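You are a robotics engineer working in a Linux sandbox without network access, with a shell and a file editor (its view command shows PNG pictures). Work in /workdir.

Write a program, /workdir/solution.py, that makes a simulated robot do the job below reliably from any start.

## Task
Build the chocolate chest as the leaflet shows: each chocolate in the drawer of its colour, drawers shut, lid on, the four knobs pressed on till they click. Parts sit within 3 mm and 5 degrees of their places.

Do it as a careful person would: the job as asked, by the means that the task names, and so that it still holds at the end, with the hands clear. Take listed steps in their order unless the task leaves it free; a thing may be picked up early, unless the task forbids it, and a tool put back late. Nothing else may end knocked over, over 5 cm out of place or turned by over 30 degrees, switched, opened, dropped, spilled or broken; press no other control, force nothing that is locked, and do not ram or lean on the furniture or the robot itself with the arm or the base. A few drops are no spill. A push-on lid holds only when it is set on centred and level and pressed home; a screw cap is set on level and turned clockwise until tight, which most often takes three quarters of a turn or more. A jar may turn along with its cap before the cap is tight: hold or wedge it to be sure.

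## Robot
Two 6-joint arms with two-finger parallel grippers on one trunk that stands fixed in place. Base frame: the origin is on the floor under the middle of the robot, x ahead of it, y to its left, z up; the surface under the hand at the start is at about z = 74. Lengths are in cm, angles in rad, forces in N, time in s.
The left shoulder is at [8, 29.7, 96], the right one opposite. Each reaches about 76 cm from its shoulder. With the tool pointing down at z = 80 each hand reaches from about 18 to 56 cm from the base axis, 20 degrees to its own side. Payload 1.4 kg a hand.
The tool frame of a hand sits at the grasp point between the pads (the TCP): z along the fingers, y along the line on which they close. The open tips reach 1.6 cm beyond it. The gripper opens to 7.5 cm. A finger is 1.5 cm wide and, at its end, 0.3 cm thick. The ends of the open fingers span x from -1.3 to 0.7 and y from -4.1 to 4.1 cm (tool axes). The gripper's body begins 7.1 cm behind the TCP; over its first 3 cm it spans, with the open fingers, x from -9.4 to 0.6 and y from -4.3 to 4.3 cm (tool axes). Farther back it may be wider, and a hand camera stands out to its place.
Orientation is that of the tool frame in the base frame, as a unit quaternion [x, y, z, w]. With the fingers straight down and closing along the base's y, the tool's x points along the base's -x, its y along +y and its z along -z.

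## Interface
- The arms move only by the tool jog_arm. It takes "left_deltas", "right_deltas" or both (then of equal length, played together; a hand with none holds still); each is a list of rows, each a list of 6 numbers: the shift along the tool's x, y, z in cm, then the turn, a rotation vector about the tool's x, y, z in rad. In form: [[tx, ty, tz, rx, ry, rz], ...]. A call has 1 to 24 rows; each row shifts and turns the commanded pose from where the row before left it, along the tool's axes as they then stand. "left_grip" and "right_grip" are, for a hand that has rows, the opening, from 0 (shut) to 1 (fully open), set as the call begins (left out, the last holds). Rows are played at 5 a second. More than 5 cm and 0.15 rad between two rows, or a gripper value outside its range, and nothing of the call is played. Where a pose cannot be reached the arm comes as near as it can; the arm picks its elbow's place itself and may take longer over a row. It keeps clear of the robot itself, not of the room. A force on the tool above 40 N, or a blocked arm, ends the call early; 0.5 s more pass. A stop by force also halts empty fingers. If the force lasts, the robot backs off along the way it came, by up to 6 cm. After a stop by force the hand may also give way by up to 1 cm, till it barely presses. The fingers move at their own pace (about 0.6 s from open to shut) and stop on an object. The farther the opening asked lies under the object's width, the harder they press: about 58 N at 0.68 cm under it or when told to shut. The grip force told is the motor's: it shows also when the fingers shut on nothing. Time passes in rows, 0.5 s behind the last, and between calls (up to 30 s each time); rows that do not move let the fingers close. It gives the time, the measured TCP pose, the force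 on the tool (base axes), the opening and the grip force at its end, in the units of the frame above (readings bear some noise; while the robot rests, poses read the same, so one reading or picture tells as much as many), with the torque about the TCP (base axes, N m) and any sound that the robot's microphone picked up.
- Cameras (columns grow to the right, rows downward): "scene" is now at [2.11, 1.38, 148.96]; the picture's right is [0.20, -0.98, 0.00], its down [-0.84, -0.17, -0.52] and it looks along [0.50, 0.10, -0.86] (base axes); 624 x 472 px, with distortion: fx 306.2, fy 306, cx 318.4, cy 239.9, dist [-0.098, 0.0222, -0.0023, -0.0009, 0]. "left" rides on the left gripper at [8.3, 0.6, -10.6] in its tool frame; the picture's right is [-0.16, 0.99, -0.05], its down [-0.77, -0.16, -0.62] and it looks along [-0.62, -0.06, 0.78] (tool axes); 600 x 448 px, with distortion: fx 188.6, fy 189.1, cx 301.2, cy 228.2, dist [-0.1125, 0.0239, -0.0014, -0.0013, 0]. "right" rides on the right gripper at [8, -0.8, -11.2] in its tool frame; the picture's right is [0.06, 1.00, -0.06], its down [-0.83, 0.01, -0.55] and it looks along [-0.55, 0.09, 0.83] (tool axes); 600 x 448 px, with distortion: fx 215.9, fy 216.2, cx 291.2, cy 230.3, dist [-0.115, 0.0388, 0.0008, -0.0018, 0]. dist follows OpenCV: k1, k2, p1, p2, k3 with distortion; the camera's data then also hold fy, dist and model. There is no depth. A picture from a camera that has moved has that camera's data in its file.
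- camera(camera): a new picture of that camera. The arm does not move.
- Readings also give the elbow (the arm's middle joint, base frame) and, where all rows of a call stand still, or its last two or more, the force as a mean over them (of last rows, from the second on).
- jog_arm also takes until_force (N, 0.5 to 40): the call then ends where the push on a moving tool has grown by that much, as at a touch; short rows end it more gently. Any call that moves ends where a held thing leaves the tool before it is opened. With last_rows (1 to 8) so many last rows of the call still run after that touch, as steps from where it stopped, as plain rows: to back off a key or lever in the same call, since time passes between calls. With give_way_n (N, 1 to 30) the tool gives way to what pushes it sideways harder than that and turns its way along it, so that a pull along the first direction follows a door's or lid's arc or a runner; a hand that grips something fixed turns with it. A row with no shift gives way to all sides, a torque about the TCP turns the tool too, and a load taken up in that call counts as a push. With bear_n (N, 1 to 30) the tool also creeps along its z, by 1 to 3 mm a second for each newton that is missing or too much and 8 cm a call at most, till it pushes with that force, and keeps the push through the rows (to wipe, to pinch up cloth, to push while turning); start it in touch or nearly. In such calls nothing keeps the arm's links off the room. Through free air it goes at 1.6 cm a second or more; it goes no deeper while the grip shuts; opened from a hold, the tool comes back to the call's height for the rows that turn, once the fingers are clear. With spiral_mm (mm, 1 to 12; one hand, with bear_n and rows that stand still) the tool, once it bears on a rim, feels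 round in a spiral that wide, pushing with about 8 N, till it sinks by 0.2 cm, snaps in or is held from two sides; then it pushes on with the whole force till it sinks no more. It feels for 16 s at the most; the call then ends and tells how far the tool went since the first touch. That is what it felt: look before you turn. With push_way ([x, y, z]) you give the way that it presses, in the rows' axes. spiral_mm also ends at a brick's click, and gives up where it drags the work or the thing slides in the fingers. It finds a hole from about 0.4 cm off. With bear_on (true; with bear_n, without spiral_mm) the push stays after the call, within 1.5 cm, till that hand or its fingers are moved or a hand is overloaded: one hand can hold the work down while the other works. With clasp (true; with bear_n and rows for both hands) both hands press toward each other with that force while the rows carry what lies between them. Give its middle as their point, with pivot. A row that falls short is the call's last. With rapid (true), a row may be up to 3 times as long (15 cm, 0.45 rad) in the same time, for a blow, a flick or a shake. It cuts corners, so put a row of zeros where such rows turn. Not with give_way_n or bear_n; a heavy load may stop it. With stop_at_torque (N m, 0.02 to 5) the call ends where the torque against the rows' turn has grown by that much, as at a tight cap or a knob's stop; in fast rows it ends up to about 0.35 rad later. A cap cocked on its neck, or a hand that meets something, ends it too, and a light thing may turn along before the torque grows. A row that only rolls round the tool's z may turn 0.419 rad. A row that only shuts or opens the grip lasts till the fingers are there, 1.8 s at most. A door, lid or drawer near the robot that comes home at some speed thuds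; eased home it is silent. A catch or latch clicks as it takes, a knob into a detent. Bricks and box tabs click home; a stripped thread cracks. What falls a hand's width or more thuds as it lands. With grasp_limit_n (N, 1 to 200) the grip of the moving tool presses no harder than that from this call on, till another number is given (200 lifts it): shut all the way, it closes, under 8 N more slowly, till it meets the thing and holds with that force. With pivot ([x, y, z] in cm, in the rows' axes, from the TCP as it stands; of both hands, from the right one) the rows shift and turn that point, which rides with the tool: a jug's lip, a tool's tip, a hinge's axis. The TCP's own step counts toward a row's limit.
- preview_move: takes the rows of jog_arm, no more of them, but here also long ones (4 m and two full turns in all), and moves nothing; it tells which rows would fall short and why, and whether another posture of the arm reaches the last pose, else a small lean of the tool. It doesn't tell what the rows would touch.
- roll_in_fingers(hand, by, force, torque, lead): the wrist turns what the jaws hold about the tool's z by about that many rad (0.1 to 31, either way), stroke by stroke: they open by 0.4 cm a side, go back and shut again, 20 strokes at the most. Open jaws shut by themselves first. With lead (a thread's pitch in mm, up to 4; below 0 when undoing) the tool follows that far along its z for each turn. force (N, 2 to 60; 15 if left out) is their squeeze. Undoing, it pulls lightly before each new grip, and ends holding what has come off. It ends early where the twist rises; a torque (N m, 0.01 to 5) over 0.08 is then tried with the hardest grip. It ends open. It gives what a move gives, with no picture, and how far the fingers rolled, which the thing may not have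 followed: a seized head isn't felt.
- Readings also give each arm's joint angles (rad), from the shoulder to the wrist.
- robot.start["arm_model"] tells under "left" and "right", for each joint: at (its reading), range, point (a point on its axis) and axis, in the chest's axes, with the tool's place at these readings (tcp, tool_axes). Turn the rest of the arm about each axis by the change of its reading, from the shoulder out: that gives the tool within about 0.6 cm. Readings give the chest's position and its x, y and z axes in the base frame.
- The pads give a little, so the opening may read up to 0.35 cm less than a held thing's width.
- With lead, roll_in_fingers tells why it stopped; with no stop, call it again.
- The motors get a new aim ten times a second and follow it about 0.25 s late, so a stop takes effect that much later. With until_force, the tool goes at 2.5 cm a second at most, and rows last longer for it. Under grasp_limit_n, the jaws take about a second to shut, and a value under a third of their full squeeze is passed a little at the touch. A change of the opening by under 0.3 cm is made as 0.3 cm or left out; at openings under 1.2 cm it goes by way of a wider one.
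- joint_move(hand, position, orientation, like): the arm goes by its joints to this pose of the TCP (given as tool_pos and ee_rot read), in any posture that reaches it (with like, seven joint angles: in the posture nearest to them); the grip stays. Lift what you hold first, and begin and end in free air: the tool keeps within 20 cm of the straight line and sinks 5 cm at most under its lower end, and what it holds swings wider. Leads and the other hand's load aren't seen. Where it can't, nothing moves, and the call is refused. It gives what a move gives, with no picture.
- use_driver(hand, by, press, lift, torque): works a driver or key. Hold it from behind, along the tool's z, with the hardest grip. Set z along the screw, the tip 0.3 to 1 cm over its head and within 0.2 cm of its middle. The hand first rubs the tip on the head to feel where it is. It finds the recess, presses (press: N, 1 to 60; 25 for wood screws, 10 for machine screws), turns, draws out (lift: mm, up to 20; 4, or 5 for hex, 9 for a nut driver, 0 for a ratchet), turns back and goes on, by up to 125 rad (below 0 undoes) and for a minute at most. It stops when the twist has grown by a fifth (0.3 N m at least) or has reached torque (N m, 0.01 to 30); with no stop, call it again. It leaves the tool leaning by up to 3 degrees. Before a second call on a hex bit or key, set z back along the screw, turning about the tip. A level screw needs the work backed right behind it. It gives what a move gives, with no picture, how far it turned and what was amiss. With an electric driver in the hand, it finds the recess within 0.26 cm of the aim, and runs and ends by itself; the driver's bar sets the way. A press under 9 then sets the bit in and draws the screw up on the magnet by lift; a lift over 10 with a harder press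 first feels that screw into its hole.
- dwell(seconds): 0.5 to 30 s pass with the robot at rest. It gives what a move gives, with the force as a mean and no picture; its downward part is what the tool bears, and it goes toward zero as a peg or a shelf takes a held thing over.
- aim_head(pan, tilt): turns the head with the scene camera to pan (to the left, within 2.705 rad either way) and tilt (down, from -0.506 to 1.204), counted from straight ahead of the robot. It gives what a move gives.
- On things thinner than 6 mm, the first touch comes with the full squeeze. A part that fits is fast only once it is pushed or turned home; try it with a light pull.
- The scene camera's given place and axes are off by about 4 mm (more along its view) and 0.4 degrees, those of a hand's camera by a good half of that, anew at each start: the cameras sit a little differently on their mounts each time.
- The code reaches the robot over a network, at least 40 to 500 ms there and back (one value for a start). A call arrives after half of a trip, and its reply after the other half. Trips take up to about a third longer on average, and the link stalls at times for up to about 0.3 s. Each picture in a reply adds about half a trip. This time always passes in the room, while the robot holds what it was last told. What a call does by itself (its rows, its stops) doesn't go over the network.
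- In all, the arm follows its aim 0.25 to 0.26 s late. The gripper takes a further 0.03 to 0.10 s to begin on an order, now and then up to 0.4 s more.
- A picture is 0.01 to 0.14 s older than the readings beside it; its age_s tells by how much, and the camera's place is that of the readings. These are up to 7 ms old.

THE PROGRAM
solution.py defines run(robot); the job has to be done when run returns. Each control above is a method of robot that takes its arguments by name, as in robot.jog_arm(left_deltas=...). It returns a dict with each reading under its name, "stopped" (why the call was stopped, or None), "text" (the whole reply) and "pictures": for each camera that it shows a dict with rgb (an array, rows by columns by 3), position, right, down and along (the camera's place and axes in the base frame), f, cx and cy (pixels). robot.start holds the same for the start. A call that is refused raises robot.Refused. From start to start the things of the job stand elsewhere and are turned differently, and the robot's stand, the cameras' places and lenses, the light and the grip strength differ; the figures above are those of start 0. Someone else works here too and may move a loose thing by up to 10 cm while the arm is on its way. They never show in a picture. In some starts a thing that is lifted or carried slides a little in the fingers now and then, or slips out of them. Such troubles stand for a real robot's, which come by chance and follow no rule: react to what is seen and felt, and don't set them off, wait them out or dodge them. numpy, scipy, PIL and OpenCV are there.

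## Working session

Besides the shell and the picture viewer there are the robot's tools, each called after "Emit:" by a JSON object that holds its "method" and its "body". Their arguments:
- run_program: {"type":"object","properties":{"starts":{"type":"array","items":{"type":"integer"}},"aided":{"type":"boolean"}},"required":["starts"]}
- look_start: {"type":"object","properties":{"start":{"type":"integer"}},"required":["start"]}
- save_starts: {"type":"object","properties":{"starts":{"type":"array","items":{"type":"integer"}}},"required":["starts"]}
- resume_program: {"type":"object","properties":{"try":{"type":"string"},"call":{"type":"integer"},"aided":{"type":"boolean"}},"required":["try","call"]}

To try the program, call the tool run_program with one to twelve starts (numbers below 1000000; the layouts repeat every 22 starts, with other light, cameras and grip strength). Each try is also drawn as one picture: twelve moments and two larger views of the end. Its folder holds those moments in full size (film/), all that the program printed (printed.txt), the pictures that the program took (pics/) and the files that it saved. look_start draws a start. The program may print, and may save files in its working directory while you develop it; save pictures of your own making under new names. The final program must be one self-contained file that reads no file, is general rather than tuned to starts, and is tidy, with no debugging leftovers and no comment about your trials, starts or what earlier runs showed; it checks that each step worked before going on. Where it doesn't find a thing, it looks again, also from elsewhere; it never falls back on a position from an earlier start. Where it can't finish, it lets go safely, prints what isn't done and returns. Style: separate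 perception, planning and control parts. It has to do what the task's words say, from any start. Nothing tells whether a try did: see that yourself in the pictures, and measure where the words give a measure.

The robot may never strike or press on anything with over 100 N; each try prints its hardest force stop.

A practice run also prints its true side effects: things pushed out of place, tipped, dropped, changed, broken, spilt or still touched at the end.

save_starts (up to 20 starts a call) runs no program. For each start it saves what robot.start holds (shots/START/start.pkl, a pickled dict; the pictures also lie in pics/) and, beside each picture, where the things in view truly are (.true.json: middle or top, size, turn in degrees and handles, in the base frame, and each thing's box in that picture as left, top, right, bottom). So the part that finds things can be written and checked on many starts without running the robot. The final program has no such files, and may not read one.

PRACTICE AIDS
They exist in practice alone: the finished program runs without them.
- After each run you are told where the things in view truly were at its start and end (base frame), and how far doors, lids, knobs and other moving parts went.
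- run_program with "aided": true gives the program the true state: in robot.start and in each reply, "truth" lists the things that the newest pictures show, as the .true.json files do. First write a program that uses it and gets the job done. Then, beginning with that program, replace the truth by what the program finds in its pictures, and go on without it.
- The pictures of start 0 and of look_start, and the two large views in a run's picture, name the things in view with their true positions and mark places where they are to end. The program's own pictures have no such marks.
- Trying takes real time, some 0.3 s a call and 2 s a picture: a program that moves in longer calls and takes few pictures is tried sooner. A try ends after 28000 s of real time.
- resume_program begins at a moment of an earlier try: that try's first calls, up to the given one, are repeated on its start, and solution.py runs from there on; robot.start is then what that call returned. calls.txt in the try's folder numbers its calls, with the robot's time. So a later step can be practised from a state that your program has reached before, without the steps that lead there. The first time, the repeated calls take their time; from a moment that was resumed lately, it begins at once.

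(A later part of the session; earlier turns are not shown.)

```bash
cd /workdir; ls; wc -l src/*.py dev/*.py; ls runs | tail -15
```

```text
__pycache__
ck
dev
pics
runs
shots
solution.py
src
start0
tmp
tools
   215 src/a_geometry.py
    86 src/b_solids.py
   127 src/c_models.py
   245 src/d_picture.py
   218 src/e_belief.py
   252 src/f_tracker.py
   211 src/g_search.py
   363 src/h_planning.py
   123 src/i_ways.py
   260 src/j_control.py
   323 src/k_skills.py
   162 src/l_fitting.py
   130 src/m_job.py
    36 dev/aid.py
    35 dev/armerr.py
    74 dev/ba.py
    75 dev/base0.py
    22 dev/best.py
    26 dev/cols.py
    15 dev/cols2.py
    42 dev/e1.py
    27 dev/e2.py
    38 dev/e3.py
    45 dev/e4.py
    31 dev/e5.py
    22 dev/fine.py
    27 dev/fing.py
    74 dev/fitlib.py
   119 dev/hooks.py
    27 dev/kin0.py
     9 dev/leaf.py
    29 dev/lib.py
    35 dev/lib2.py
    31 dev/pmodels.py
    30 dev/replay.py
    12 dev/t1.py
    10 dev/t2.py
    23 dev/tsurvey.py
     9 dev/x1.py
    14 dev/x10.py
     8 dev/x2.py
    10 dev/x3.py
    15 dev/x4.py
    14 dev/x5.py
    23 dev/x6.py
    12 dev/x7.py
    16 dev/x8.py
    26 dev/x9.py
  3776 total
033_start2
034_start2
035_start2
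036_start2
037_start2
038_start0
038_start1
038_start10
038_start11
038_start3
038_start4
038_start5
038_start6
038_start8
038_start9
```

```bash
cd /workdir; cat src/a_geometry.py src/b_solids.py src/c_models.py
```

```text
"""Build the chocolate chest with two soft arms.

The file has five parts: geometry, models, perception, planning and control, followed by
the job itself. Lengths are in cm, angles in rad, poses are 4 x 4 matrices.
"""
import itertools
import math
from collections import namedtuple
from contextlib import suppress
from functools import lru_cache
from types import SimpleNamespace

import cv2
import numpy as np
from scipy.spatial import ConvexHull
from scipy.spatial.transform import Rotation

cv2.setNumThreads(1)

# =============================================================================
# Geometry and arm kinematics
# =============================================================================

X, Y, Z = np.eye(3)
QUARTER = math.pi / 2
rad = math.radians
norm = np.linalg.norm


def rot_x(a):
    c, s = math.cos(a), math.sin(a)
    return np.array([[1, 0, 0], [0, c, -s], [0, s, c]])


def rot_y(a):
    c, s = math.cos(a), math.sin(a)
    return np.array([[c, 0, s], [0, 1, 0], [-s, 0, c]])


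def rot_z(a):
    c, s = math.cos(a), math.sin(a)
    return np.array([[c, -s, 0], [s, c, 0], [0, 0, 1]])


def skew(v):
    return np.array([[0, -v[2], v[1]], [v[2], 0, -v[0]], [-v[1], v[0], 0]])


def rot_exp(v):
    angle = norm(v)
    if angle < 1e-9:
        return np.eye(3) + skew(v)
    k = skew(np.asarray(v) / angle)
    return np.eye(3) + math.sin(angle) * k + (1 - math.cos(angle)) * k @ k


def rot_log(R):
    v = np.array([R[2, 1] - R[1, 2], R[0, 2] - R[2, 0], R[1, 0] - R[0, 1]]) / 2
    sin, cos = norm(v), (np.trace(R) - 1) / 2
    if sin < 1e-6:
        return v if cos > 0 else cv2.Rodrigues(np.ascontiguousarray(R))[0].ravel()
    return v * math.atan2(sin, cos) / sin


def pose(p=(0, 0, 0), R=None):
    T = np.eye(4)
    T[:3, 3] = p
    if R is not None:
        T[:3, :3] = R
    return T


def inv(T):
    return pose(-T[:3, 3] @ T[:3, :3], T[:3, :3].T)


def apply(T, points):
    return np.asarray(points) @ T[:3, :3].T + T[:3, 3]


def shifted(T, offset):
    return pose(T[:3, 3] + offset, T[:3, :3])


def twist(d):
    """The pose that shifts by d[:3] and turns by the rotation vector d[3:]."""
    return pose(d[:3], rot_exp(d[3:]))


def untwist(T):
    return np.concatenate([T[:3, 3], rot_log(T[:3, :3])])


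def adjoint(T):
    """Carries a small twist from the frame T into the frame that T is given in."""
    A = np.zeros((6, 6))
    A[:3, :3] = A[3:, 3:] = T[:3, :3]
    A[:3, 3:] = skew(T[:3, 3]) @ T[:3, :3]
    return A


def separation(A, B):
    """Distance and angle between two poses."""
    d = untwist(inv(A) @ B)
    return norm(d[:3]), norm(d[3:])


def straight(A, B, step, turn=0.12):
    """Poses on the straight way from A (left out) to B."""
    d = untwist(inv(A) @ B)
    count = int(max(norm(d[:3]) / step, norm(d[3:]) / turn)) + 1
    return [A @ twist(d * (i + 1) / count) for i in range(count)]


def yaw_of(T):
    return math.atan2(T[1, 0], T[0, 0])


def tilt_of(T):
    return math.acos(min(1.0, max(-1.0, T[2, 2])))


def wrap(angle, period=2 * math.pi):
    return (angle + period / 2) % period - period / 2


def unit(v):
    return v / np.maximum(norm(v, axis=-1, keepdims=True), 1e-12)


HANDS = ("left", "right")
ARM_BASE = {"left": np.array([6.0, 30.0, 96.0]), "right": np.array([6.0, -30.0, 96.0])}
TOOL_DOWN = np.diag([-1.0, 1.0, -1.0])
WRIST_IN_TOOL = np.array([-4.4, 0.0, -16.63])
SHOULDER_OFFSET, UPPER_ARM, FOREARM, WRIST_DROP = 2.0, 26.4, np.array([24.5, 0.0, 6.0]), 7.4
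JOINT_LOW = np.array([-2.5, -1.536, -1.536, -3.106, -1.536, -2.059])
JOINT_HIGH = np.array([2.5, 2.059, 1.483, -0.035, 1.536, 2.059])


def other(hand):
    return HANDS[1 - HANDS.index(hand)]


def chain(hand, q):
    """The tool pose, and a point and the axis of each joint."""
    R0 = rot_z(q[0])
    shoulder = ARM_BASE[hand] + R0[:, 0] * SHOULDER_OFFSET
    elbow = shoulder + R0 @ rot_y(q[1])[:, 2] * UPPER_ARM
    knuckle = elbow + R0 @ rot_y(q[1] + q[2]) @ FOREARM
    R3 = R0 @ rot_y(q[1] + q[2] + q[3])
    wrist = knuckle - R3[:, 2] * WRIST_DROP
    R = R3 @ rot_x(q[4]) @ rot_z(q[5]) @ TOOL_DOWN
    points = np.array([ARM_BASE[hand], shoulder, elbow, knuckle, wrist, wrist])
    axes = np.array([Z, R0[:, 1], R0[:, 1], R0[:, 1], R3[:, 0], -R[:, 2]])
    return pose(wrist - R @ WRIST_IN_TOOL, R), points, axes


def forward(hand, q):
    return chain(hand, q)[0]


def jacobian(hand, q):
    """Shift and turn of the TCP (base axes) for a turn of each joint."""
    T, points, axes = chain(hand, q)
    return np.vstack([np.cross(axes, T[:3, 3] - points).T, axes.T])


def read_joints(hand, reply):
    """The six joint angles, counted alike for both arms and refined by the finer tool reading."""
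    sign, angles = -1 if hand == "left" else 1, reply[hand + "_joint angles"]
    q = np.array([sign * angles[0], angles[1], angles[3] - QUARTER, angles[4] - QUARTER,
                  sign * (QUARTER - angles[5]), -sign * angles[6]])
    T, told = forward(hand, q), Rotation.from_quat(reply[hand + "_ee_rot"]).as_matrix()
    weights = np.array([0.05] * 3 + [0.8] * 3)
    error = np.r_[reply[hand + "_tool_pos"] - T[:3, 3], rot_log(told @ T[:3, :3].T)] * weights
    J = jacobian(hand, q) * weights[:, None]
    return q + np.linalg.solve(J.T @ J + np.eye(6), J.T @ error)


def gravity_torques(hand, q):
    """The load of the arm's own weight on each joint, in N m."""
    T, p, axes = chain(hand, q)
    centres = np.vstack([(p[:4] + p[1:5]) / 2, p[4], apply(T, (-3.5, 0, -10))])
    weights = np.outer([0, 12.8, 9.8, 4.4, 3.9, 7.8], -Z)
    return np.array([np.cross(centres[j:] - p[j], weights[j:]).sum(axis=0) @ axes[j]
                     for j in range(6)]) / 100


def inverse(hand, T, margin=0.0):
    """Joint angles for a tool pose, or None if they are not `margin` inside their ranges."""
    w = T[:3, 3] + T[:3, :3] @ WRIST_IN_TOOL - ARM_BASE[hand]
    q0 = math.atan2(w[1], w[0])
    M = rot_z(-q0) @ T[:3, :3] @ TOOL_DOWN
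    pitch = math.atan2(M[0, 2], M[2, 2])
    x = math.hypot(w[0], w[1]) - SHOULDER_OFFSET + WRIST_DROP * math.sin(pitch)
    z = w[2] + WRIST_DROP * math.cos(pitch)
    fore = math.hypot(FOREARM[0], FOREARM[2])
    cos = (x * x + z * z - UPPER_ARM ** 2 - fore ** 2) / (2 * UPPER_ARM * fore)
    if abs(cos) > 1:
        return None
    bend = math.acos(cos)
    q1 = math.atan2(x, z) - math.atan2(fore * math.sin(bend), UPPER_ARM + fore * cos)
    q2 = bend - math.pi / 2 + math.atan2(FOREARM[2], FOREARM[0])
    q = np.array([q0, q1, q2, pitch - q1 - q2, math.asin(min(1.0, max(-1.0, -M[1, 2]))),
                  math.atan2(M[1, 0], M[1, 1])])
    return q if joint_room(q) > margin else None


def joint_room(q):
    return min((q - JOINT_LOW).min(), (JOINT_HIGH - q).min())


def tool_axes(heading, pitch=0.0, roll=0.0):
    """Fingers down, camera looking toward `heading`; `pitch` swings the fingers ahead."""
    return rot_z(heading) @ rot_x(roll) @ rot_y(-pitch) @ TOOL_DOWN


# =============================================================================
# Models: every thing is a set of coloured convex solids
# =============================================================================

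COLOURS = ("table", "white", "pink", "gold", "red", "green", "blue", "purple", "wood", "black",
           "brown", "unknown")
COLOUR = {name: i for i, name in enumerate(COLOURS)}
FLAVOURS = ("red", "green", "blue", "purple")
MAX_PLANES = 14


def solid(colour, corners, planes, edges=(), is_round=False, traced=True):
    padding = np.tile([0.0, 0.0, 0.0, -1e3], (MAX_PLANES - len(planes), 1))
    return SimpleNamespace(colour=COLOUR[colour], corners=corners, edges=edges, is_round=is_round,
                           planes=np.vstack([planes, padding]), traced=traced)


def box(colour, xs, ys, zs, traced=True):
    spans = np.sort(np.array([xs, ys, zs], float), axis=1)
    corners = np.array(list(itertools.product(*spans)))
    planes = np.vstack([np.c_[-np.eye(3), spans[:, 0]], np.c_[np.eye(3), -spans[:, 1]]])
    edges = [(i, i | bit) for bit in (4, 2, 1) for i in range(8) if not i & bit]
    return solid(colour, corners, planes, edges, traced=traced)


def turned(colour, profile, frame=np.eye(4), traced=True):
    """A convex body of revolution about the frame's z; `profile` lists (radius, height)."""
    angles = np.arange(32) * math.pi / 16
    circle = np.c_[np.cos(angles), np.sin(angles), 0 * angles]
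    corners = np.vstack([circle * r + Z * h for r, h in profile])
    normals = np.vstack([circle[::4], unit(circle[2::8] + Z), Z, -Z]) @ frame[:3, :3].T
    corners = apply(frame, corners)
    planes = np.c_[normals, -(corners @ normals.T).max(axis=0)]
    return solid(colour, corners, planes, is_round=True, traced=traced)


def hull(colour, corners, traced=False):
    corners = np.array(corners, float)
    shell = ConvexHull(corners)
    faces = np.unique(shell.equations.round(5), axis=0)
    on_face = abs(corners @ faces[:, :3].T + faces[:, 3]) < 1e-3
    edges = [(i, j) for i, j in itertools.combinations(range(len(corners)), 2)
             if (on_face[i] & on_face[j]).sum() > 1]
    return solid(colour, corners, faces, edges, traced=traced)


class Shape:
    """Solids packed into arrays, with points strewn along their edges."""

    def __init__(self, solids, step=0.35):
        self.solids = solids
        self.planes = np.array([s.planes for s in solids])
        self.colours = np.array([s.colour for s in solids])
        self.traced = np.array([s.traced for s in solids])
        self.is_round = np.array([s.is_round for s in solids])
        self.boxes = np.array([list(itertools.product(*zip(s.corners.min(0), s.corners.max(0))))
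                               for s in solids])
        self.low, self.high = self.boxes.min(axis=(0, 1)), self.boxes.max(axis=(0, 1))
        self.middle, self.radius = (self.low + self.high) / 2, norm(self.high - self.low) / 2
        rows = [np.zeros((0, 7))]
        for index, s in enumerate(solids):
            for i, j in s.edges:
                span = s.corners[j] - s.corners[i]
                count = int(norm(span) / step)
                rows.append(np.tile([*s.corners[i], *unit(span), index], (count, 1)))
                rows[-1][:, :3] += np.outer(np.arange(count) + 0.5, span) / max(count, 1)
        rows = np.vstack(rows)
        self.points, self.tangents, self.owner = rows[:, :3], rows[:, 3:6], rows[:, 6].astype(int)
        skin = np.vstack([s.corners[::1 + s.is_round] for s in solids] + [self.points])
        self.skin = skin[np.sort(np.unique((skin / 0.13).round(), axis=0, return_index=True)[1])]


def moved_planes(planes, T, scale=1.0):
    normals = planes[..., :3] @ T[:3, :3].T
    return np.concatenate([normals, (planes[..., 3] * scale - normals @ T[:3, 3])[..., None]], -1)


def joined(pieces):
    """One shape made of several, each given with its pose."""
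    if len(pieces) == 1:
        return pieces[0][0]
    return Shape([SimpleNamespace(**{**vars(s), "corners": apply(T, s.corners),
                                     "planes": moved_planes(s.planes, T)})
                  for shape, T in pieces for s in shape.solids])


# The parts at scale 1. Each has its origin in the middle of its foot and its front toward -y.

def carcass_solids():
    side, wall, front, back, floor, rail, ledge, top = 6.15, 6.47, -3.38, 3.5, 0.79, 1.45, 4.24, 9.04
    solids = [box("white", (-7.49, 7.49), (-4.62, 4.62), (0, floor)),
              box("pink", (-wall, wall), (back, 3.82), (floor, top)),
              box("white", (-0.39, 0.39), (front, -3.14), (floor, rail))]
    for s in (-1, 1):
        solids += [box("pink", (s * side, s * wall), (front, back), (floor, top)),
                   box("white", (s * 5.9, s * side), (front, back), (floor, ledge), traced=False),
                   box("pink", (s * 5.93, s * side), (front, -3.13), (ledge, 8.6), traced=False),
                   box("white", (s * 0.18, s * 0.39), (-3.14, back), (floor, rail)),
                   box("white", (s * 0.18, s * 0.39), (2.7, back), (rail, ledge))]
        solids += [box("white", (s * wall, s * (wall + 0.015)), (y, y + 1.25), (floor, top - 0.01))
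                   for y in -2.79 + 2.367 * np.arange(3)]
    return solids + [box("white", (x, x + 1.25), (3.82, 3.835), (floor, top - 0.01))
                     for x in -5.56 + 2.467 * np.arange(5)]


def drawer_solids(colour):
    return [box(colour, (-2.666, 2.666), (-3.385, -3.065), (0, 3.29)),
            box(colour, (-2.666, 2.666), (3.185, 3.385), (0, 3.29)),
            box(colour, (-2.666, -2.46), (-3.065, 3.185), (0, 3.29)),
            box(colour, (2.46, 2.666), (-3.065, 3.185), (0, 3.29)),
            box(colour, (-2.46, 2.46), (-3.065, 3.185), (0, 0.3), traced=False),
            turned("gold", [(0.2, 0), (0.2, 0.25), (0.2, 0.5)], PEG),
            turned("brown", [(1.73, 0.3), (1.73, 1.01)], pose((0, 0.06, 0)), traced=False)]


def shelf_solids():
    return [box("white", (-6.08, 6.08), (-3.21, 3.21), (0, 0.26)),
            box("white", (-0.36, 0.36), (-3.21, 3.21), (0.26, 3.8)),
            box("white", (-6.08, -5.87), (-3.21, 3.21), (0.26, 3.8)),
            box("white", (5.87, 6.08), (-3.21, 3.21), (0.26, 3.8))]


def lid_solids():
    return [box("pink", (-6.86, 6.86), (-4.0, 4.0), (0, 1.1)),
            box("gold", (-6.87, 6.87), (-0.7, 0.7), (0, 1.11)),
            box("gold", (-0.7, 0.7), (-4.01, 4.01), (0, 1.11)),
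            turned("gold", [(2.2, 1.1), (2.2, 2.2), (1.5, 3.1)], traced=False)]


def stand_solids():
    return [box("wood", (-2.0, 2.0), (-4.5, 4.5), (MAT, STAND_FLOOR)),
            box("wood", (-0.5, -0.2), (-3.8, 3.8), (STAND_FLOOR, 1.8), traced=False),
            box("wood", (0.2, 0.5), (-3.8, 3.8), (STAND_FLOOR, 1.8), traced=False)]


@lru_cache(maxsize=None)
def shape_of(kind, flavour=None):
    if kind == "drawer":
        return Shape(drawer_solids(flavour))
    if kind == "chocolate":
        return Shape([turned(flavour, [(1.33, 0), (1.36, 0.75), (1.36, 1.5), (1.19, 1.89),
                                       (0.76, 2.17), (0.1, 2.27)])])
    if kind == "knob":
        return Shape([turned("gold", [(0.73, 0), (0.733, 0.43), (0.73, 0.86)]),
                      turned("gold", [(0.85, 0.86), (0.853, 1.27), (0.85, 1.68), (0.47, 1.79),
                                      (0.05, 1.84)])])
    if kind == "divider":
        return Shape([box("gold", (-0.14, 0.14), (-3.22, 3.22), (0, 3.44))])
    return Shape({"carcass": carcass_solids, "shelf": shelf_solids, "lid": lid_solids,
                  "stand": stand_solids}[kind]())


MAIN_COLOUR = {"carcass": "pink", "lid": "pink", "shelf": "white"}
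BACK_WALL = 3.83
STAND_FLOOR = 0.65
MAT = 0.09
PEG = pose((0, -3.385, 1.69), rot_x(math.pi / 2))
CUP = pose((0, 0.06, 0.3))
SEATS = {"divider": pose((0, 0.18, 0.79)), "shelf": pose((0, 0.18, 4.24)),
         "lid": pose((0, 0.22, 8.2))}
BAYS = [pose((x, 0.08, z)) for z in (0.79, 4.5) for x in (-3.13, 3.13)]

# The ways in which a part can lie on the table other than upright.
UPRIGHT = np.eye(3)
TIPPED = {"carcass": [rot_x(rad(-95.5)), rot_x(rad(98.5)), rot_y(rad(97)), rot_y(rad(-97))],
          "drawer": [rot_x(-QUARTER), rot_y(QUARTER), rot_y(-QUARTER), rot_y(math.pi)],
          "shelf": [rot_x(QUARTER), rot_y(QUARTER), rot_x(math.pi)],
          "divider": [rot_y(QUARTER)],
          "chocolate": [rot_x(QUARTER), rot_x(math.pi)],
          "knob": [rot_x(rad(82)), rot_x(math.pi)],
          "lid": [], "stand": []}

# The robot. A finger is given by cuts across it: z, its span in x, and its thickness at both edges.

PAD_MIDDLE = -0.05
FINGER_TIP = 1.6
FINGER_CUTS = ((FINGER_TIP, -0.62, 0.5, 0.2, 0.26), (-1.2, -2.6, 0.55, 0.45, 0.82),
               (-4.8, -5.6, 0.6, 1.6, 2.33), (-7.1, -9.2, 0.6, 2.4, 2.5))


def finger_solids(gap, side):
    rings = [[(x, PAD_MIDDLE + side * (gap / 2 + y), z)
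              for x, thick in ((x0, t0), (x1, t1)) for y in (0, thick)]
             for z, x0, x1, t0, t1 in FINGER_CUTS]
    return [hull("black", lower + upper, traced=i == 0)
            for i, (lower, upper) in enumerate(zip(rings, rings[1:]))]


@lru_cache(maxsize=None)
def gripper_shape(gap):
    return Shape(finger_solids(gap, -1) + finger_solids(gap, 1) + [
        box("black", (-9.4, 0.8), (-4.6, 4.6), (-10.1, -6.6), traced=False),
        box("black", (-9.3, -6.5), (-4.6, 4.6), (-6.6, -5.3), traced=False),
        box("black", (-8.2, -0.6), (-3.8, 3.8), (-20, -10.1), traced=False)])


@lru_cache(maxsize=None)
def link_shape(length, radius):
    return Shape([turned("unknown", [(radius, -3.5), (radius, length + 3.5)], traced=False)])


CAMERA_SHAPE = Shape([box("black", (-1.7, 1.7), (-1.7, 1.7), (-3.3, -0.1), traced=False)], 1.0)


def link_poses(hand, q):
    """The arm's links as cylinders, each with its pose."""
    points = chain(hand, q)[1]
    for a, b, radius in ((1, 2, 5.0), (2, 3, 5.5), (3, 4, 5.5)):
        span = points[b] - points[a]
        axes = rot_z(math.atan2(span[1], span[0])) @ rot_y(math.acos(unit(span)[2]))
        yield link_shape(round(norm(span)), radius), pose(points[a], axes)
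```

```bash
cd /workdir; cat src/d_picture.py src/e_belief.py
```

```text
# =============================================================================
# Perception 1: pictures, colours and edges
# =============================================================================

BORDER = 30
NEAR = 1.0
TABLE_HEIGHT = 74.0
TABLE_TINT = np.array([-0.2, -0.15])
WORK_AREA = np.mgrid[28:60:1.5, -20:42:1.5].reshape(2, -1).T


def camera_pose(shot):
    u, _, v = np.linalg.svd(np.c_[shot["right"], shot["down"], shot["along"]])
    return pose(shot["position"], u @ v)


class Lens:
    """A camera's pictures as an ideal pinhole would take them."""

    def __init__(self, shot):
        height, width = shot["rgb"].shape[:2]
        self.f = shot["f"]
        self.centre = np.array([shot["cx"], shot["cy"]]) + BORDER
        self.size = (width + 2 * BORDER, height + 2 * BORDER)
        real = np.array([[self.f, 0, shot["cx"]], [0, shot.get("fy", self.f), shot["cy"]], [0, 0, 1]])
        ideal = np.array([[self.f, 0, self.centre[0]], [0, self.f, self.centre[1]], [0, 0, 1]])
        self.maps = cv2.initUndistortRectifyMap(real, np.array(shot.get("dist", [0.0] * 5)), None,
                                                ideal, self.size, cv2.CV_32FC1)
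        self.valid = ((self.maps[0] > 3) & (self.maps[0] < width - 4)
                      & (self.maps[1] > 3) & (self.maps[1] < height - 4))
        self.gain = np.ones(3, np.float32)
        self.balance(shot)

    def balance(self, shot):
        """Take out the colour cast, by the green of the table."""
        spots = np.c_[WORK_AREA, np.full(len(WORK_AREA), TABLE_HEIGHT)]
        points = apply(inv(camera_pose(shot)), spots)
        flat = cv2.blur(cv2.remap(np.asarray(shot["rgb"], "f4"), *self.maps, cv2.INTER_LINEAR), (5, 5))
        pixels = lookup(flat, self.project(points[self.sees(points)])) + 1
        pixels = pixels[(pixels[:, 1] > 50) & (pixels[:, 1] < 245)]
        if len(pixels) < 30:
            return
        tint = np.log(pixels[:, ::2] / pixels[:, 1:2])
        alike = norm(tint[:, None] - tint, axis=2) < 0.06
        common = alike.sum(axis=1) > 0.4 * alike.sum(axis=1).max()
        green = tint[common][tint[common].sum(axis=1).argmin()]
        for _ in range(4):
            green = np.median(tint[norm(tint - green, axis=1) < 0.1], axis=0)
        red, blue = np.exp(TABLE_TINT - green)
        self.gain = np.array([red, 1, blue], np.float32)

    def develop(self, rgb):
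        flat = cv2.remap(np.asarray(rgb, np.float32), *self.maps, cv2.INTER_LINEAR,
                         borderMode=cv2.BORDER_REPLICATE)
        glare = ramp(flat.min(axis=2, keepdims=True), 225, 250)
        return (flat + np.maximum(flat - 235, 0) * 1.5) * (self.gain + (1 - self.gain) * glare)

    def project(self, points):
        return points[..., :2] / np.maximum(points[..., 2:], 1e-3) * self.f + self.centre

    def rays(self, pixels):
        flat = (np.asarray(pixels, float) - self.centre) / self.f
        return np.concatenate([flat, np.ones_like(flat[..., :1])], axis=-1)

    def sees(self, points):
        return (points[..., 2] > NEAR) & lookup(self.valid, self.project(points))


def lookup(image, pixels):
    column = np.clip(pixels[..., 0] + 0.5, 0, image.shape[1] - 1).astype(int)
    row = np.clip(pixels[..., 1] + 0.5, 0, image.shape[0] - 1).astype(int)
    return image[row, column]


def sample(image, pixels):
    return cv2.remap(image, pixels.astype(np.float32), None, cv2.INTER_LINEAR,
                     borderMode=cv2.BORDER_REPLICATE)


def ramp(x, zero, one):
    return np.clip((x - zero) / (one - zero), 0, 1)


# Hue and its half-width in degrees, then where the saturation fades in and out.
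PALETTE = {
    "table": (133, 24, 0.08, 0.135, 0.24, 0.31),
    "white": (0, 400, -1.0, 0.0, 0.13, 0.22),
    "pink": (335, 26, 0.11, 0.19, 0.45, 0.53),
    "gold": (45, 18, 0.30, 0.44, 2.0, 3.0),
    "red": (356, 14, 0.42, 0.52, 2.0, 3.0),
    "green": (133, 22, 0.23, 0.31, 2.0, 3.0),
    "blue": (206, 18, 0.22, 0.33, 2.0, 3.0),
    "purple": (268, 22, 0.14, 0.24, 2.0, 3.0),
    "wood": (37, 30, 0.08, 0.14, 0.38, 0.48),
    "black": (0, 400, -1.0, 0.0, 0.32, 0.5),
    "brown": (10, 400, -1.0, 0.0, 2.0, 3.0),
    "unknown": (0, 400, -1.0, 0.0, 2.0, 3.0),
}
PALETTE_ROWS = np.array([PALETTE[name] for name in COLOURS], np.float32)


def to_hsv(rgb):
    return cv2.cvtColor(np.asarray(rgb, np.float32), cv2.COLOR_RGB2HSV)


def likeness(hsv, colour):
    """How well pixels fit a colour (an index, or an array of them), from 0 to 1."""
    hue, width, s0, s1, s2, s3 = np.moveaxis(PALETTE_ROWS[colour], -1, 0)
    h, s, v = np.moveaxis(hsv, -1, 0)
    off = 180 - abs(abs(h - hue) - 180)
    s = s * (1 + (colour == COLOUR["white"]) * 0.55 * ramp(abs(h - 133), 80, 20))
    fit = ramp(off, width + 12, width) * ramp(s, s0, s1) * ramp(s, s3, s2)
    dark = (colour == COLOUR["black"]) | (colour == COLOUR["brown"])
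    floor = np.where(colour == COLOUR["white"], np.float32(35), np.float32(8))
    return (fit * np.where(dark, ramp(v, 110, 75), ramp(v, floor, floor * 1.6))).astype("f4")


class Stage:
    """Bodies in a camera's frame. `placed` lists (shape, pose, scale); `mat` is the table top."""

    def __init__(self, lens, placed, mat):
        self.lens, self.placed = lens, placed
        self.up, self.level = mat[:3, 2], mat[:3, 2] @ mat[:3, 3]
        self.planes = np.vstack([moved_planes(s.planes, T, k) for s, T, k in placed]).astype("f4")
        self.colours = np.concatenate([s.colours for s, _, _ in placed] + [[COLOUR["table"]]])
        counts = [len(s.solids) for s, _, _ in placed]
        self.first = np.cumsum([0] + counts)
        self.body = np.append(np.repeat(np.arange(len(placed)), counts), -1)
        corners = np.vstack([apply(T, s.boxes * k) for s, T, k in placed])
        pixels = lens.project(corners)
        self.low, self.high = pixels.min(axis=1) - 1, pixels.max(axis=1) + 1
        self.low[corners[..., 2].max(axis=1) < NEAR] = 1e9

    def cast(self, pixels, skip=None):
        """Depth, solid (-1 for none) and surface normal of what each pixel shows."""
        u, v = pixels[:, :1], pixels[:, 1:]
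        ray, piece = np.nonzero((u > self.low[:, 0]) & (u < self.high[:, 0])
                                & (v > self.low[:, 1]) & (v < self.high[:, 1]))
        planes = self.planes[piece]
        slope = np.einsum("npk,nk->np", planes[..., :3], self.lens.rays(pixels).astype("f4")[ray])
        slope[abs(slope) < 1e-7] = 1e-7
        reach = -planes[..., 3] / slope
        entries = np.where(slope < 0, reach, -1e9)
        face = entries.argmax(axis=1)
        entry = entries[np.arange(len(face)), face]
        hit = (entry < np.where(slope > 0, reach, 1e9).min(axis=1)) & (entry > 0)
        if skip is not None:
            hit &= piece != skip[ray]
        order = np.nonzero(hit)[0][np.argsort(-entry[hit])]
        depth, shown = np.full(len(pixels), 1e3), np.full(len(pixels), -1)
        normal = np.tile(self.up, (len(pixels), 1))
        depth[ray[order]], shown[ray[order]] = entry[order], piece[order]
        normal[ray[order]] = planes[order, face[order], :3]
        return depth, shown, normal

    def above_mat(self, points):
        return points + np.outer(np.maximum(self.level - points @ self.up, 0), self.up)

    def edge_points(self, index, spacing):
        """Points on a body's edges and round outlines, with their normals in the picture."""
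        shape, T, scale = self.placed[index]
        keep = shape.traced[shape.owner]
        points = self.above_mat(apply(T, shape.points[keep] * scale))
        run = (self.lens.project(points + 0.35 * shape.tangents[keep] @ T[:3, :3].T)
               - self.lens.project(points))
        owner = shape.owner[keep]
        for k in np.nonzero(shape.is_round & shape.traced)[0]:
            corners = self.above_mat(apply(T, shape.solids[k].corners * scale))
            if corners[:, 2].min() < NEAR:
                continue
            rim = corners[cv2.convexHull(self.lens.project(corners).astype("f4"),
                                         returnPoints=False)[:, 0]]
            ahead = np.roll(rim, -1, axis=0)
            for share in (0.25, 0.75):
                points = np.vstack([points, rim + share * (ahead - rim)])
                run = np.vstack([run, (self.lens.project(ahead) - self.lens.project(rim)) / 2])
                owner = np.append(owner, np.full(len(rim), k))
        seen = self.lens.sees(points)
        travelled = np.cumsum(np.minimum(norm(run, axis=1), spacing) * seen) / spacing
        keep = np.diff(np.floor(travelled + 0.5), prepend=0) > 0
        run = unit(run[keep])
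        return points[keep], np.c_[run[:, 1], -run[:, 0]], owner[keep]

    def outline(self, index, spacing=3.0):
        """The visible edge points of a body, with what is to be seen on either side."""
        shape = self.placed[index][0]
        points, normals, owner = self.edge_points(index, spacing)
        pixels, own = self.lens.project(points), owner + self.first[index]
        is_round = shape.is_round[owner]
        steps = np.array([-3.5, -1.7, -0.25, 0.25, 1.7, 3.5])
        probes = pixels + steps[:, None, None] * normals
        depth, shown, facing = (a.reshape(6, len(points), *a.shape[1:]) for a in self.cast(
            probes.reshape(-1, 2), np.tile(np.where(is_round, own, -1), 6)))
        visible = self.cast(pixels, np.where(is_round, own, -1))[0] > points[:, 2] - 0.04
        shown[:3, is_round] = own[is_round]
        colours = self.colours[shown]
        same = colours[2] == colours[3]
        brighter = (facing[3] - facing[2]) @ self.up * (colours[2] != COLOUR["black"])
        foreign = (colours == COLOUR["black"]) & (self.body[shown] != index)
        hidden = (foreign | (colours == COLOUR["unknown"])).any(axis=0)
        keep = (visible & ~hidden & (shown[2:4] == own).any(axis=0)
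                & (~same | (abs(brighter) > 0.5) & ~is_round))
        keep &= same | (colours[1] != colours[4]) | (abs(brighter) > 0.5)
        return SimpleNamespace(points=points[keep], pixels=pixels[keep], normals=normals[keep],
                               before=colours[1][keep], after=colours[4][keep], owner=owner[keep],
                               polarity=(np.sign(brighter) * same)[keep])


def match_edges(image, outline, reach):
    """For each outline point: how far along its normal the edge lies, and how sure that is."""
    count = len(outline.pixels)
    steps = np.arange(-2 * reach - 4, 2 * reach + 5) / 2
    line = outline.pixels[:, None] + steps[:, None] * outline.normals[:, None]
    along = (outline.normals[:, ::-1] * [1.2, -1.2])[:, None]
    profile = (sample(image, line - along) + sample(image, line) + sample(image, line + along)) / 3
    change = profile[:, 4:-2] - profile[:, 2:-4]
    strength = norm(change, axis=2)
    left, middle, right = strength[:, :-2], strength[:, 1:-1], strength[:, 2:]
    hsv = to_hsv(profile)
    before = likeness(hsv, outline.before[:, None])
    after = likeness(hsv, outline.after[:, None])
    fades = np.where(outline.before[:, None] == COLOUR["table"], 0, before[:, :-8] - before[:, 8:])
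    grows = np.where(outline.after[:, None] == COLOUR["table"], 0, after[:, 8:] - after[:, :-8])
    fit = np.where((outline.before == outline.after)[:, None],
                   np.maximum(before[:, :-8], after[:, 8:]), np.maximum(fades, grows))
    agrees = change[:, 1:-1].sum(axis=2) * outline.polarity[:, None] >= 0
    contrast = middle / (hsv[:, 4:-4, 2] + 30)
    quality = (ramp(fit, 0.05, 0.6) * ramp(contrast, 0.02, 0.10) * agrees
               * (middle >= left) * (middle > right))
    offsets = steps[4:-4]
    best = (quality * np.sqrt(middle) * np.exp(-(offsets / reach) ** 2)).argmax(axis=1)
    pick = np.arange(count), best
    bend = np.minimum(left[pick] - 2 * middle[pick] + right[pick], -1e-6)
    return offsets[best] + np.clip((left[pick] - right[pick]) / bend, -1, 1) / 4, quality[pick]


def pixel_jacobian(lens, points, origin):
    """How pixels move with a twist in the camera's frame, and with growth about `origin`."""
    x, y, z = points.T
    zero = np.zeros_like(z)
    shift = lens.f * np.stack([np.c_[1 / z, zero, -x / z ** 2], np.c_[zero, 1 / z, -y / z ** 2]], 1)
    turn = np.cross(points[:, None], shift)
    return np.concatenate([shift, turn, shift @ (points - origin)[:, :, None]], axis=2)


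# =============================================================================
# Perception 2: one Kalman filter over the parts' poses and the robot's own errors
# =============================================================================

ON_TABLE = np.array([1, 1, 0, 0, 0, 0.2])
ANY_WAY = np.array([1, 1, 1, 0.2, 0.2, 0.2])
ON_RUNNERS = np.array([0.3, 1, 0.1, 0.03, 0.02, 0.08])
ON_PADS = np.array([1, 0.05, 1, 0.01, 0.25, 0.01])
HEAD_DOUBT = np.array([0.35, 0.35, 0.5, 0.006, 0.006, 0.006])
JOINT_PLAY = 0.0034
JOINT_DRIFT = np.array([1.5, 1.2, 1.2, 2.0, 2.0, 2.5]) / 1000


class Part:
    """A thing on the table (parent None), in a hand (parent is its name) or on another part.

    `tumbled`: it may lie on any face. `fast`: it has clicked on. `haunt`: a seat (parent, pose)
    in which to look for it first if it is lost.
    """

    def __init__(self, kind, flavour=None):
        self.kind, self.flavour = kind, flavour
        self.name = f"{flavour} {kind}" if flavour else kind
        self.shape = shape_of(kind, flavour)
        self.colour = COLOUR[flavour or MAIN_COLOUR.get(kind, "gold")]
        self.is_round = kind in ("chocolate", "knob")
        self.parent, self.local = None, np.eye(4)
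        self.located, self.facing = False, 0.0
        self.tumbled, self.fast, self.haunt = False, False, None

    def root(self):
        return self.parent.root() if isinstance(self.parent, Part) else self


def nudged(T, d):
    """T shifted and turned about its own origin, along the axes that it is given in."""
    return pose(T[:3, 3] + d[:3], rot_exp(d[3:]) @ T[:3, :3])


class Belief:
    def __init__(self, start):
        self.mean, self.cov, self.slots = np.zeros(0), np.zeros((0, 0)), {}
        self.parts, self.walls, self.arms, self.mounts = [], [], {}, {}
        self.declare("scale", [0.05], [0.98])
        self.declare("table", [0.8], [TABLE_HEIGHT])
        self.declare("scene", HEAD_DOUBT)
        for hand in HANDS:
            self.declare((hand, "offset"), [0.015] * 3 + [0.05] * 3)
            self.declare((hand, "play"), [0.001] * 6, [-JOINT_PLAY] + [-0.0007] * 5)
            self.declare((hand, "sag"), [0.0015] * 3 + [0.003] * 3)
            self.declare((hand, "drift"), JOINT_DRIFT)
            self.declare((hand, "base"), [1.2] * 3 + [0.006, 0.012, 0], [0, 0, 0, 0, -0.01, 0])
            self.declare((hand, "mount"), [0.18] * 3 + [0.004] * 3)
        self.read(start)
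        for hand in HANDS:
            told = forward(hand, self.arms[hand].q)
            self.mounts[hand] = inv(told) @ camera_pose(start["pictures"][hand])
            T, J = self.frame(hand)
            self.update((adjoint(pose(-T[:3, 3])) @ J)[:3], np.eye(3) / 0.7 ** 2,
                        (told[:3, 3] - T[:3, 3]) / 0.7 ** 2)

    def declare(self, name, sigma, mean=None):
        size, extra = len(self.mean), len(sigma)
        self.slots[name] = slice(size, size + extra)
        self.mean = np.append(self.mean, np.zeros(extra) if mean is None else mean)
        self.cov = np.pad(self.cov, (0, extra))
        self.loosen(name, sigma)

    def __getitem__(self, name):
        return self.mean[self.slots[name]]

    @property
    def scale(self):
        return self["scale"][0]

    @property
    def table(self):
        return self["table"][0]

    def scaled(self, T):
        return pose(T[:3, 3] * self.scale, T[:3, :3])

    def loosen(self, name, sigma, keep=1.0):
        slot = self.slots[name]
        self.cov[slot] *= keep
        self.cov[:, slot] *= keep
        self.cov[slot, slot] += np.diag(np.square(sigma))

    def update(self, J, information, pull):
        """Take in a measurement of J @ change, given as information matrix and vector."""
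        cross = self.cov @ J.T
        gain = cross @ np.linalg.inv(np.eye(len(J)) + information @ J @ cross)
        self.mean += gain @ pull
        self.cov -= gain @ information @ cross.T
        self.cov = (self.cov + self.cov.T) / 2
        for part in self.parts:
            part.local = nudged(part.local, self[part])
            self[part][:] = 0

    # The robot

    def read(self, reply):
        for hand in HANDS:
            q = read_joints(hand, reply)
            last = self.arms.get(hand, SimpleNamespace(q=q, play=np.zeros(6)))
            self.arms[hand] = SimpleNamespace(
                q=q, gap=reply[hand + "_finger_gap"],
                play=np.clip(last.play + (q - last.q) / JOINT_PLAY, -1, 1))
            travel = abs(q - last.q).max()
            keep = math.exp(-travel / 0.2 - 0.08 * (travel > 0.002))
            self[hand, "drift"][:] *= keep
            self.loosen((hand, "drift"), JOINT_DRIFT * math.sqrt(1 - keep ** 2), keep)

    @staticmethod
    def joint_terms(hand, q, play):
        load = gravity_torques(hand, q)
        sag = np.concatenate([load[:3] - [0, 7, 6], np.tanh(load[3:] / 0.1)])
        return {"offset": 1, "drift": 1, "play": play, "sag": sag}

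    def joint_error(self, hand, q, play=0):
        return sum(self[hand, name] * k for name, k in self.joint_terms(hand, q, play).items())

    def base_error(self, hand):
        return nudged(pose(ARM_BASE[hand]), self[hand, "base"]) @ pose(-ARM_BASE[hand])

    def tool_at(self, hand, q):
        """Where the tool truly is when the motors stand at q, leaving out the small errors."""
        return self.base_error(hand) @ forward(hand, q + self[hand, "offset"])

    def motors_for(self, hand, T, margin=0.0):
        """The reverse of tool_at; None if the pose is out of reach."""
        q = inverse(hand, inv(self.base_error(hand)) @ T, -0.2)
        if q is None:
            return None
        q = q - self[hand, "offset"]
        return q if joint_room(q) > margin else None

    def columns(self, name, block):
        J = np.zeros((len(block), len(self.mean)))
        J[:, self.slots[name]] = block
        return J

    def frame(self, thing):
        """The pose of the table, a hand or a part, and how it moves with the state."""
        if thing is None:
            return pose(Z * self.table), self.columns("table", np.eye(6)[:, 2:3])
        if isinstance(thing, Part):
            carrier, J = self.frame(thing.parent)
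            T = carrier @ thing.local
            return T, J + self.columns(thing, adjoint(pose(T[:3, 3], carrier[:3, :3])))
        arm = self.arms[thing]
        terms = self.joint_terms(thing, arm.q, arm.play)
        T, points, axes = chain(thing, arm.q + sum(self[thing, n] * k for n, k in terms.items()))
        screws = np.vstack([np.cross(points, axes).T, axes.T])
        J = sum(self.columns((thing, name), screws * k) for name, k in terms.items())
        return (self.base_error(thing) @ T,
                J + self.columns((thing, "base"), adjoint(pose(ARM_BASE[thing]))))

    def pose(self, thing):
        return self.frame(thing)[0]

    def camera(self, name, told=None):
        if name == "scene":
            T = told @ twist(self["scene"])
            return T, self.columns("scene", adjoint(T))
        tool, J = self.frame(name)
        T = tool @ self.mounts[name] @ twist(self[name, "mount"])
        return T, J + self.columns((name, "mount"), adjoint(T))

    def robot_bodies(self, hand, q=None, gap=None):
        """Gripper, camera and links as (shape, pose, scale), as they are or at motor angles q."""
        arm = self.arms[hand]
        tool = self.pose(hand) if q is None else self.tool_at(hand, q)
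        links = link_poses(hand, (arm.q if q is None else q) + self[hand, "offset"])
        return [(gripper_shape(round(max(arm.gap if gap is None else gap, 0) * 50) / 50), tool, 1),
                (CAMERA_SHAPE, tool @ self.mounts[hand], 1)] + [
                    (shape, self.base_error(hand) @ T, 1) for shape, T in links]

    # The parts

    def add_part(self, kind, flavour=None):
        part = Part(kind, flavour)
        self.parts.append(part)
        self.declare(part, np.zeros(6))
        return part

    def located(self):
        return [part for part in self.parts if part.located and part.root().located]

    def family(self, part, without=()):
        """The part and all that it carries."""
        return [part] + [kin for child in self.parts
                         if child.parent is part and child.located and child not in without
                         for kin in self.family(child, without)]

    def pieces(self, part, without=()):
        """The shapes of a part's family, and their poses on that part at scale 1."""
        poses = {kin: inv(self.pose(part)) @ self.pose(kin) for kin in self.family(part, without)}
        return [(kin.shape, pose(T[:3, 3] / self.scale, T[:3, :3])) for kin, T in poses.items()]

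    def put(self, part, parent, local, sigma):
        part.parent, part.local, part.located = parent, local, True
        self.loosen(part, sigma, keep=0)

    def lose(self, part):
        """From now on the part's pose only tells where it was last."""
        self.attach(part, None)
        part.located, part.tumbled, part.fast = False, True, False

    def attach(self, part, parent):
        """Let the part ride on another parent from now on, without moving it."""
        (T, J), (carrier, carrier_J) = self.frame(part), self.frame(parent)
        change = np.eye(len(self.mean))
        change[self.slots[part]] = adjoint(inv(pose(T[:3, 3], carrier[:3, :3]))) @ (J - carrier_J)
        self.cov = change @ self.cov @ change.T
        part.parent, part.local = parent, inv(carrier) @ T
```

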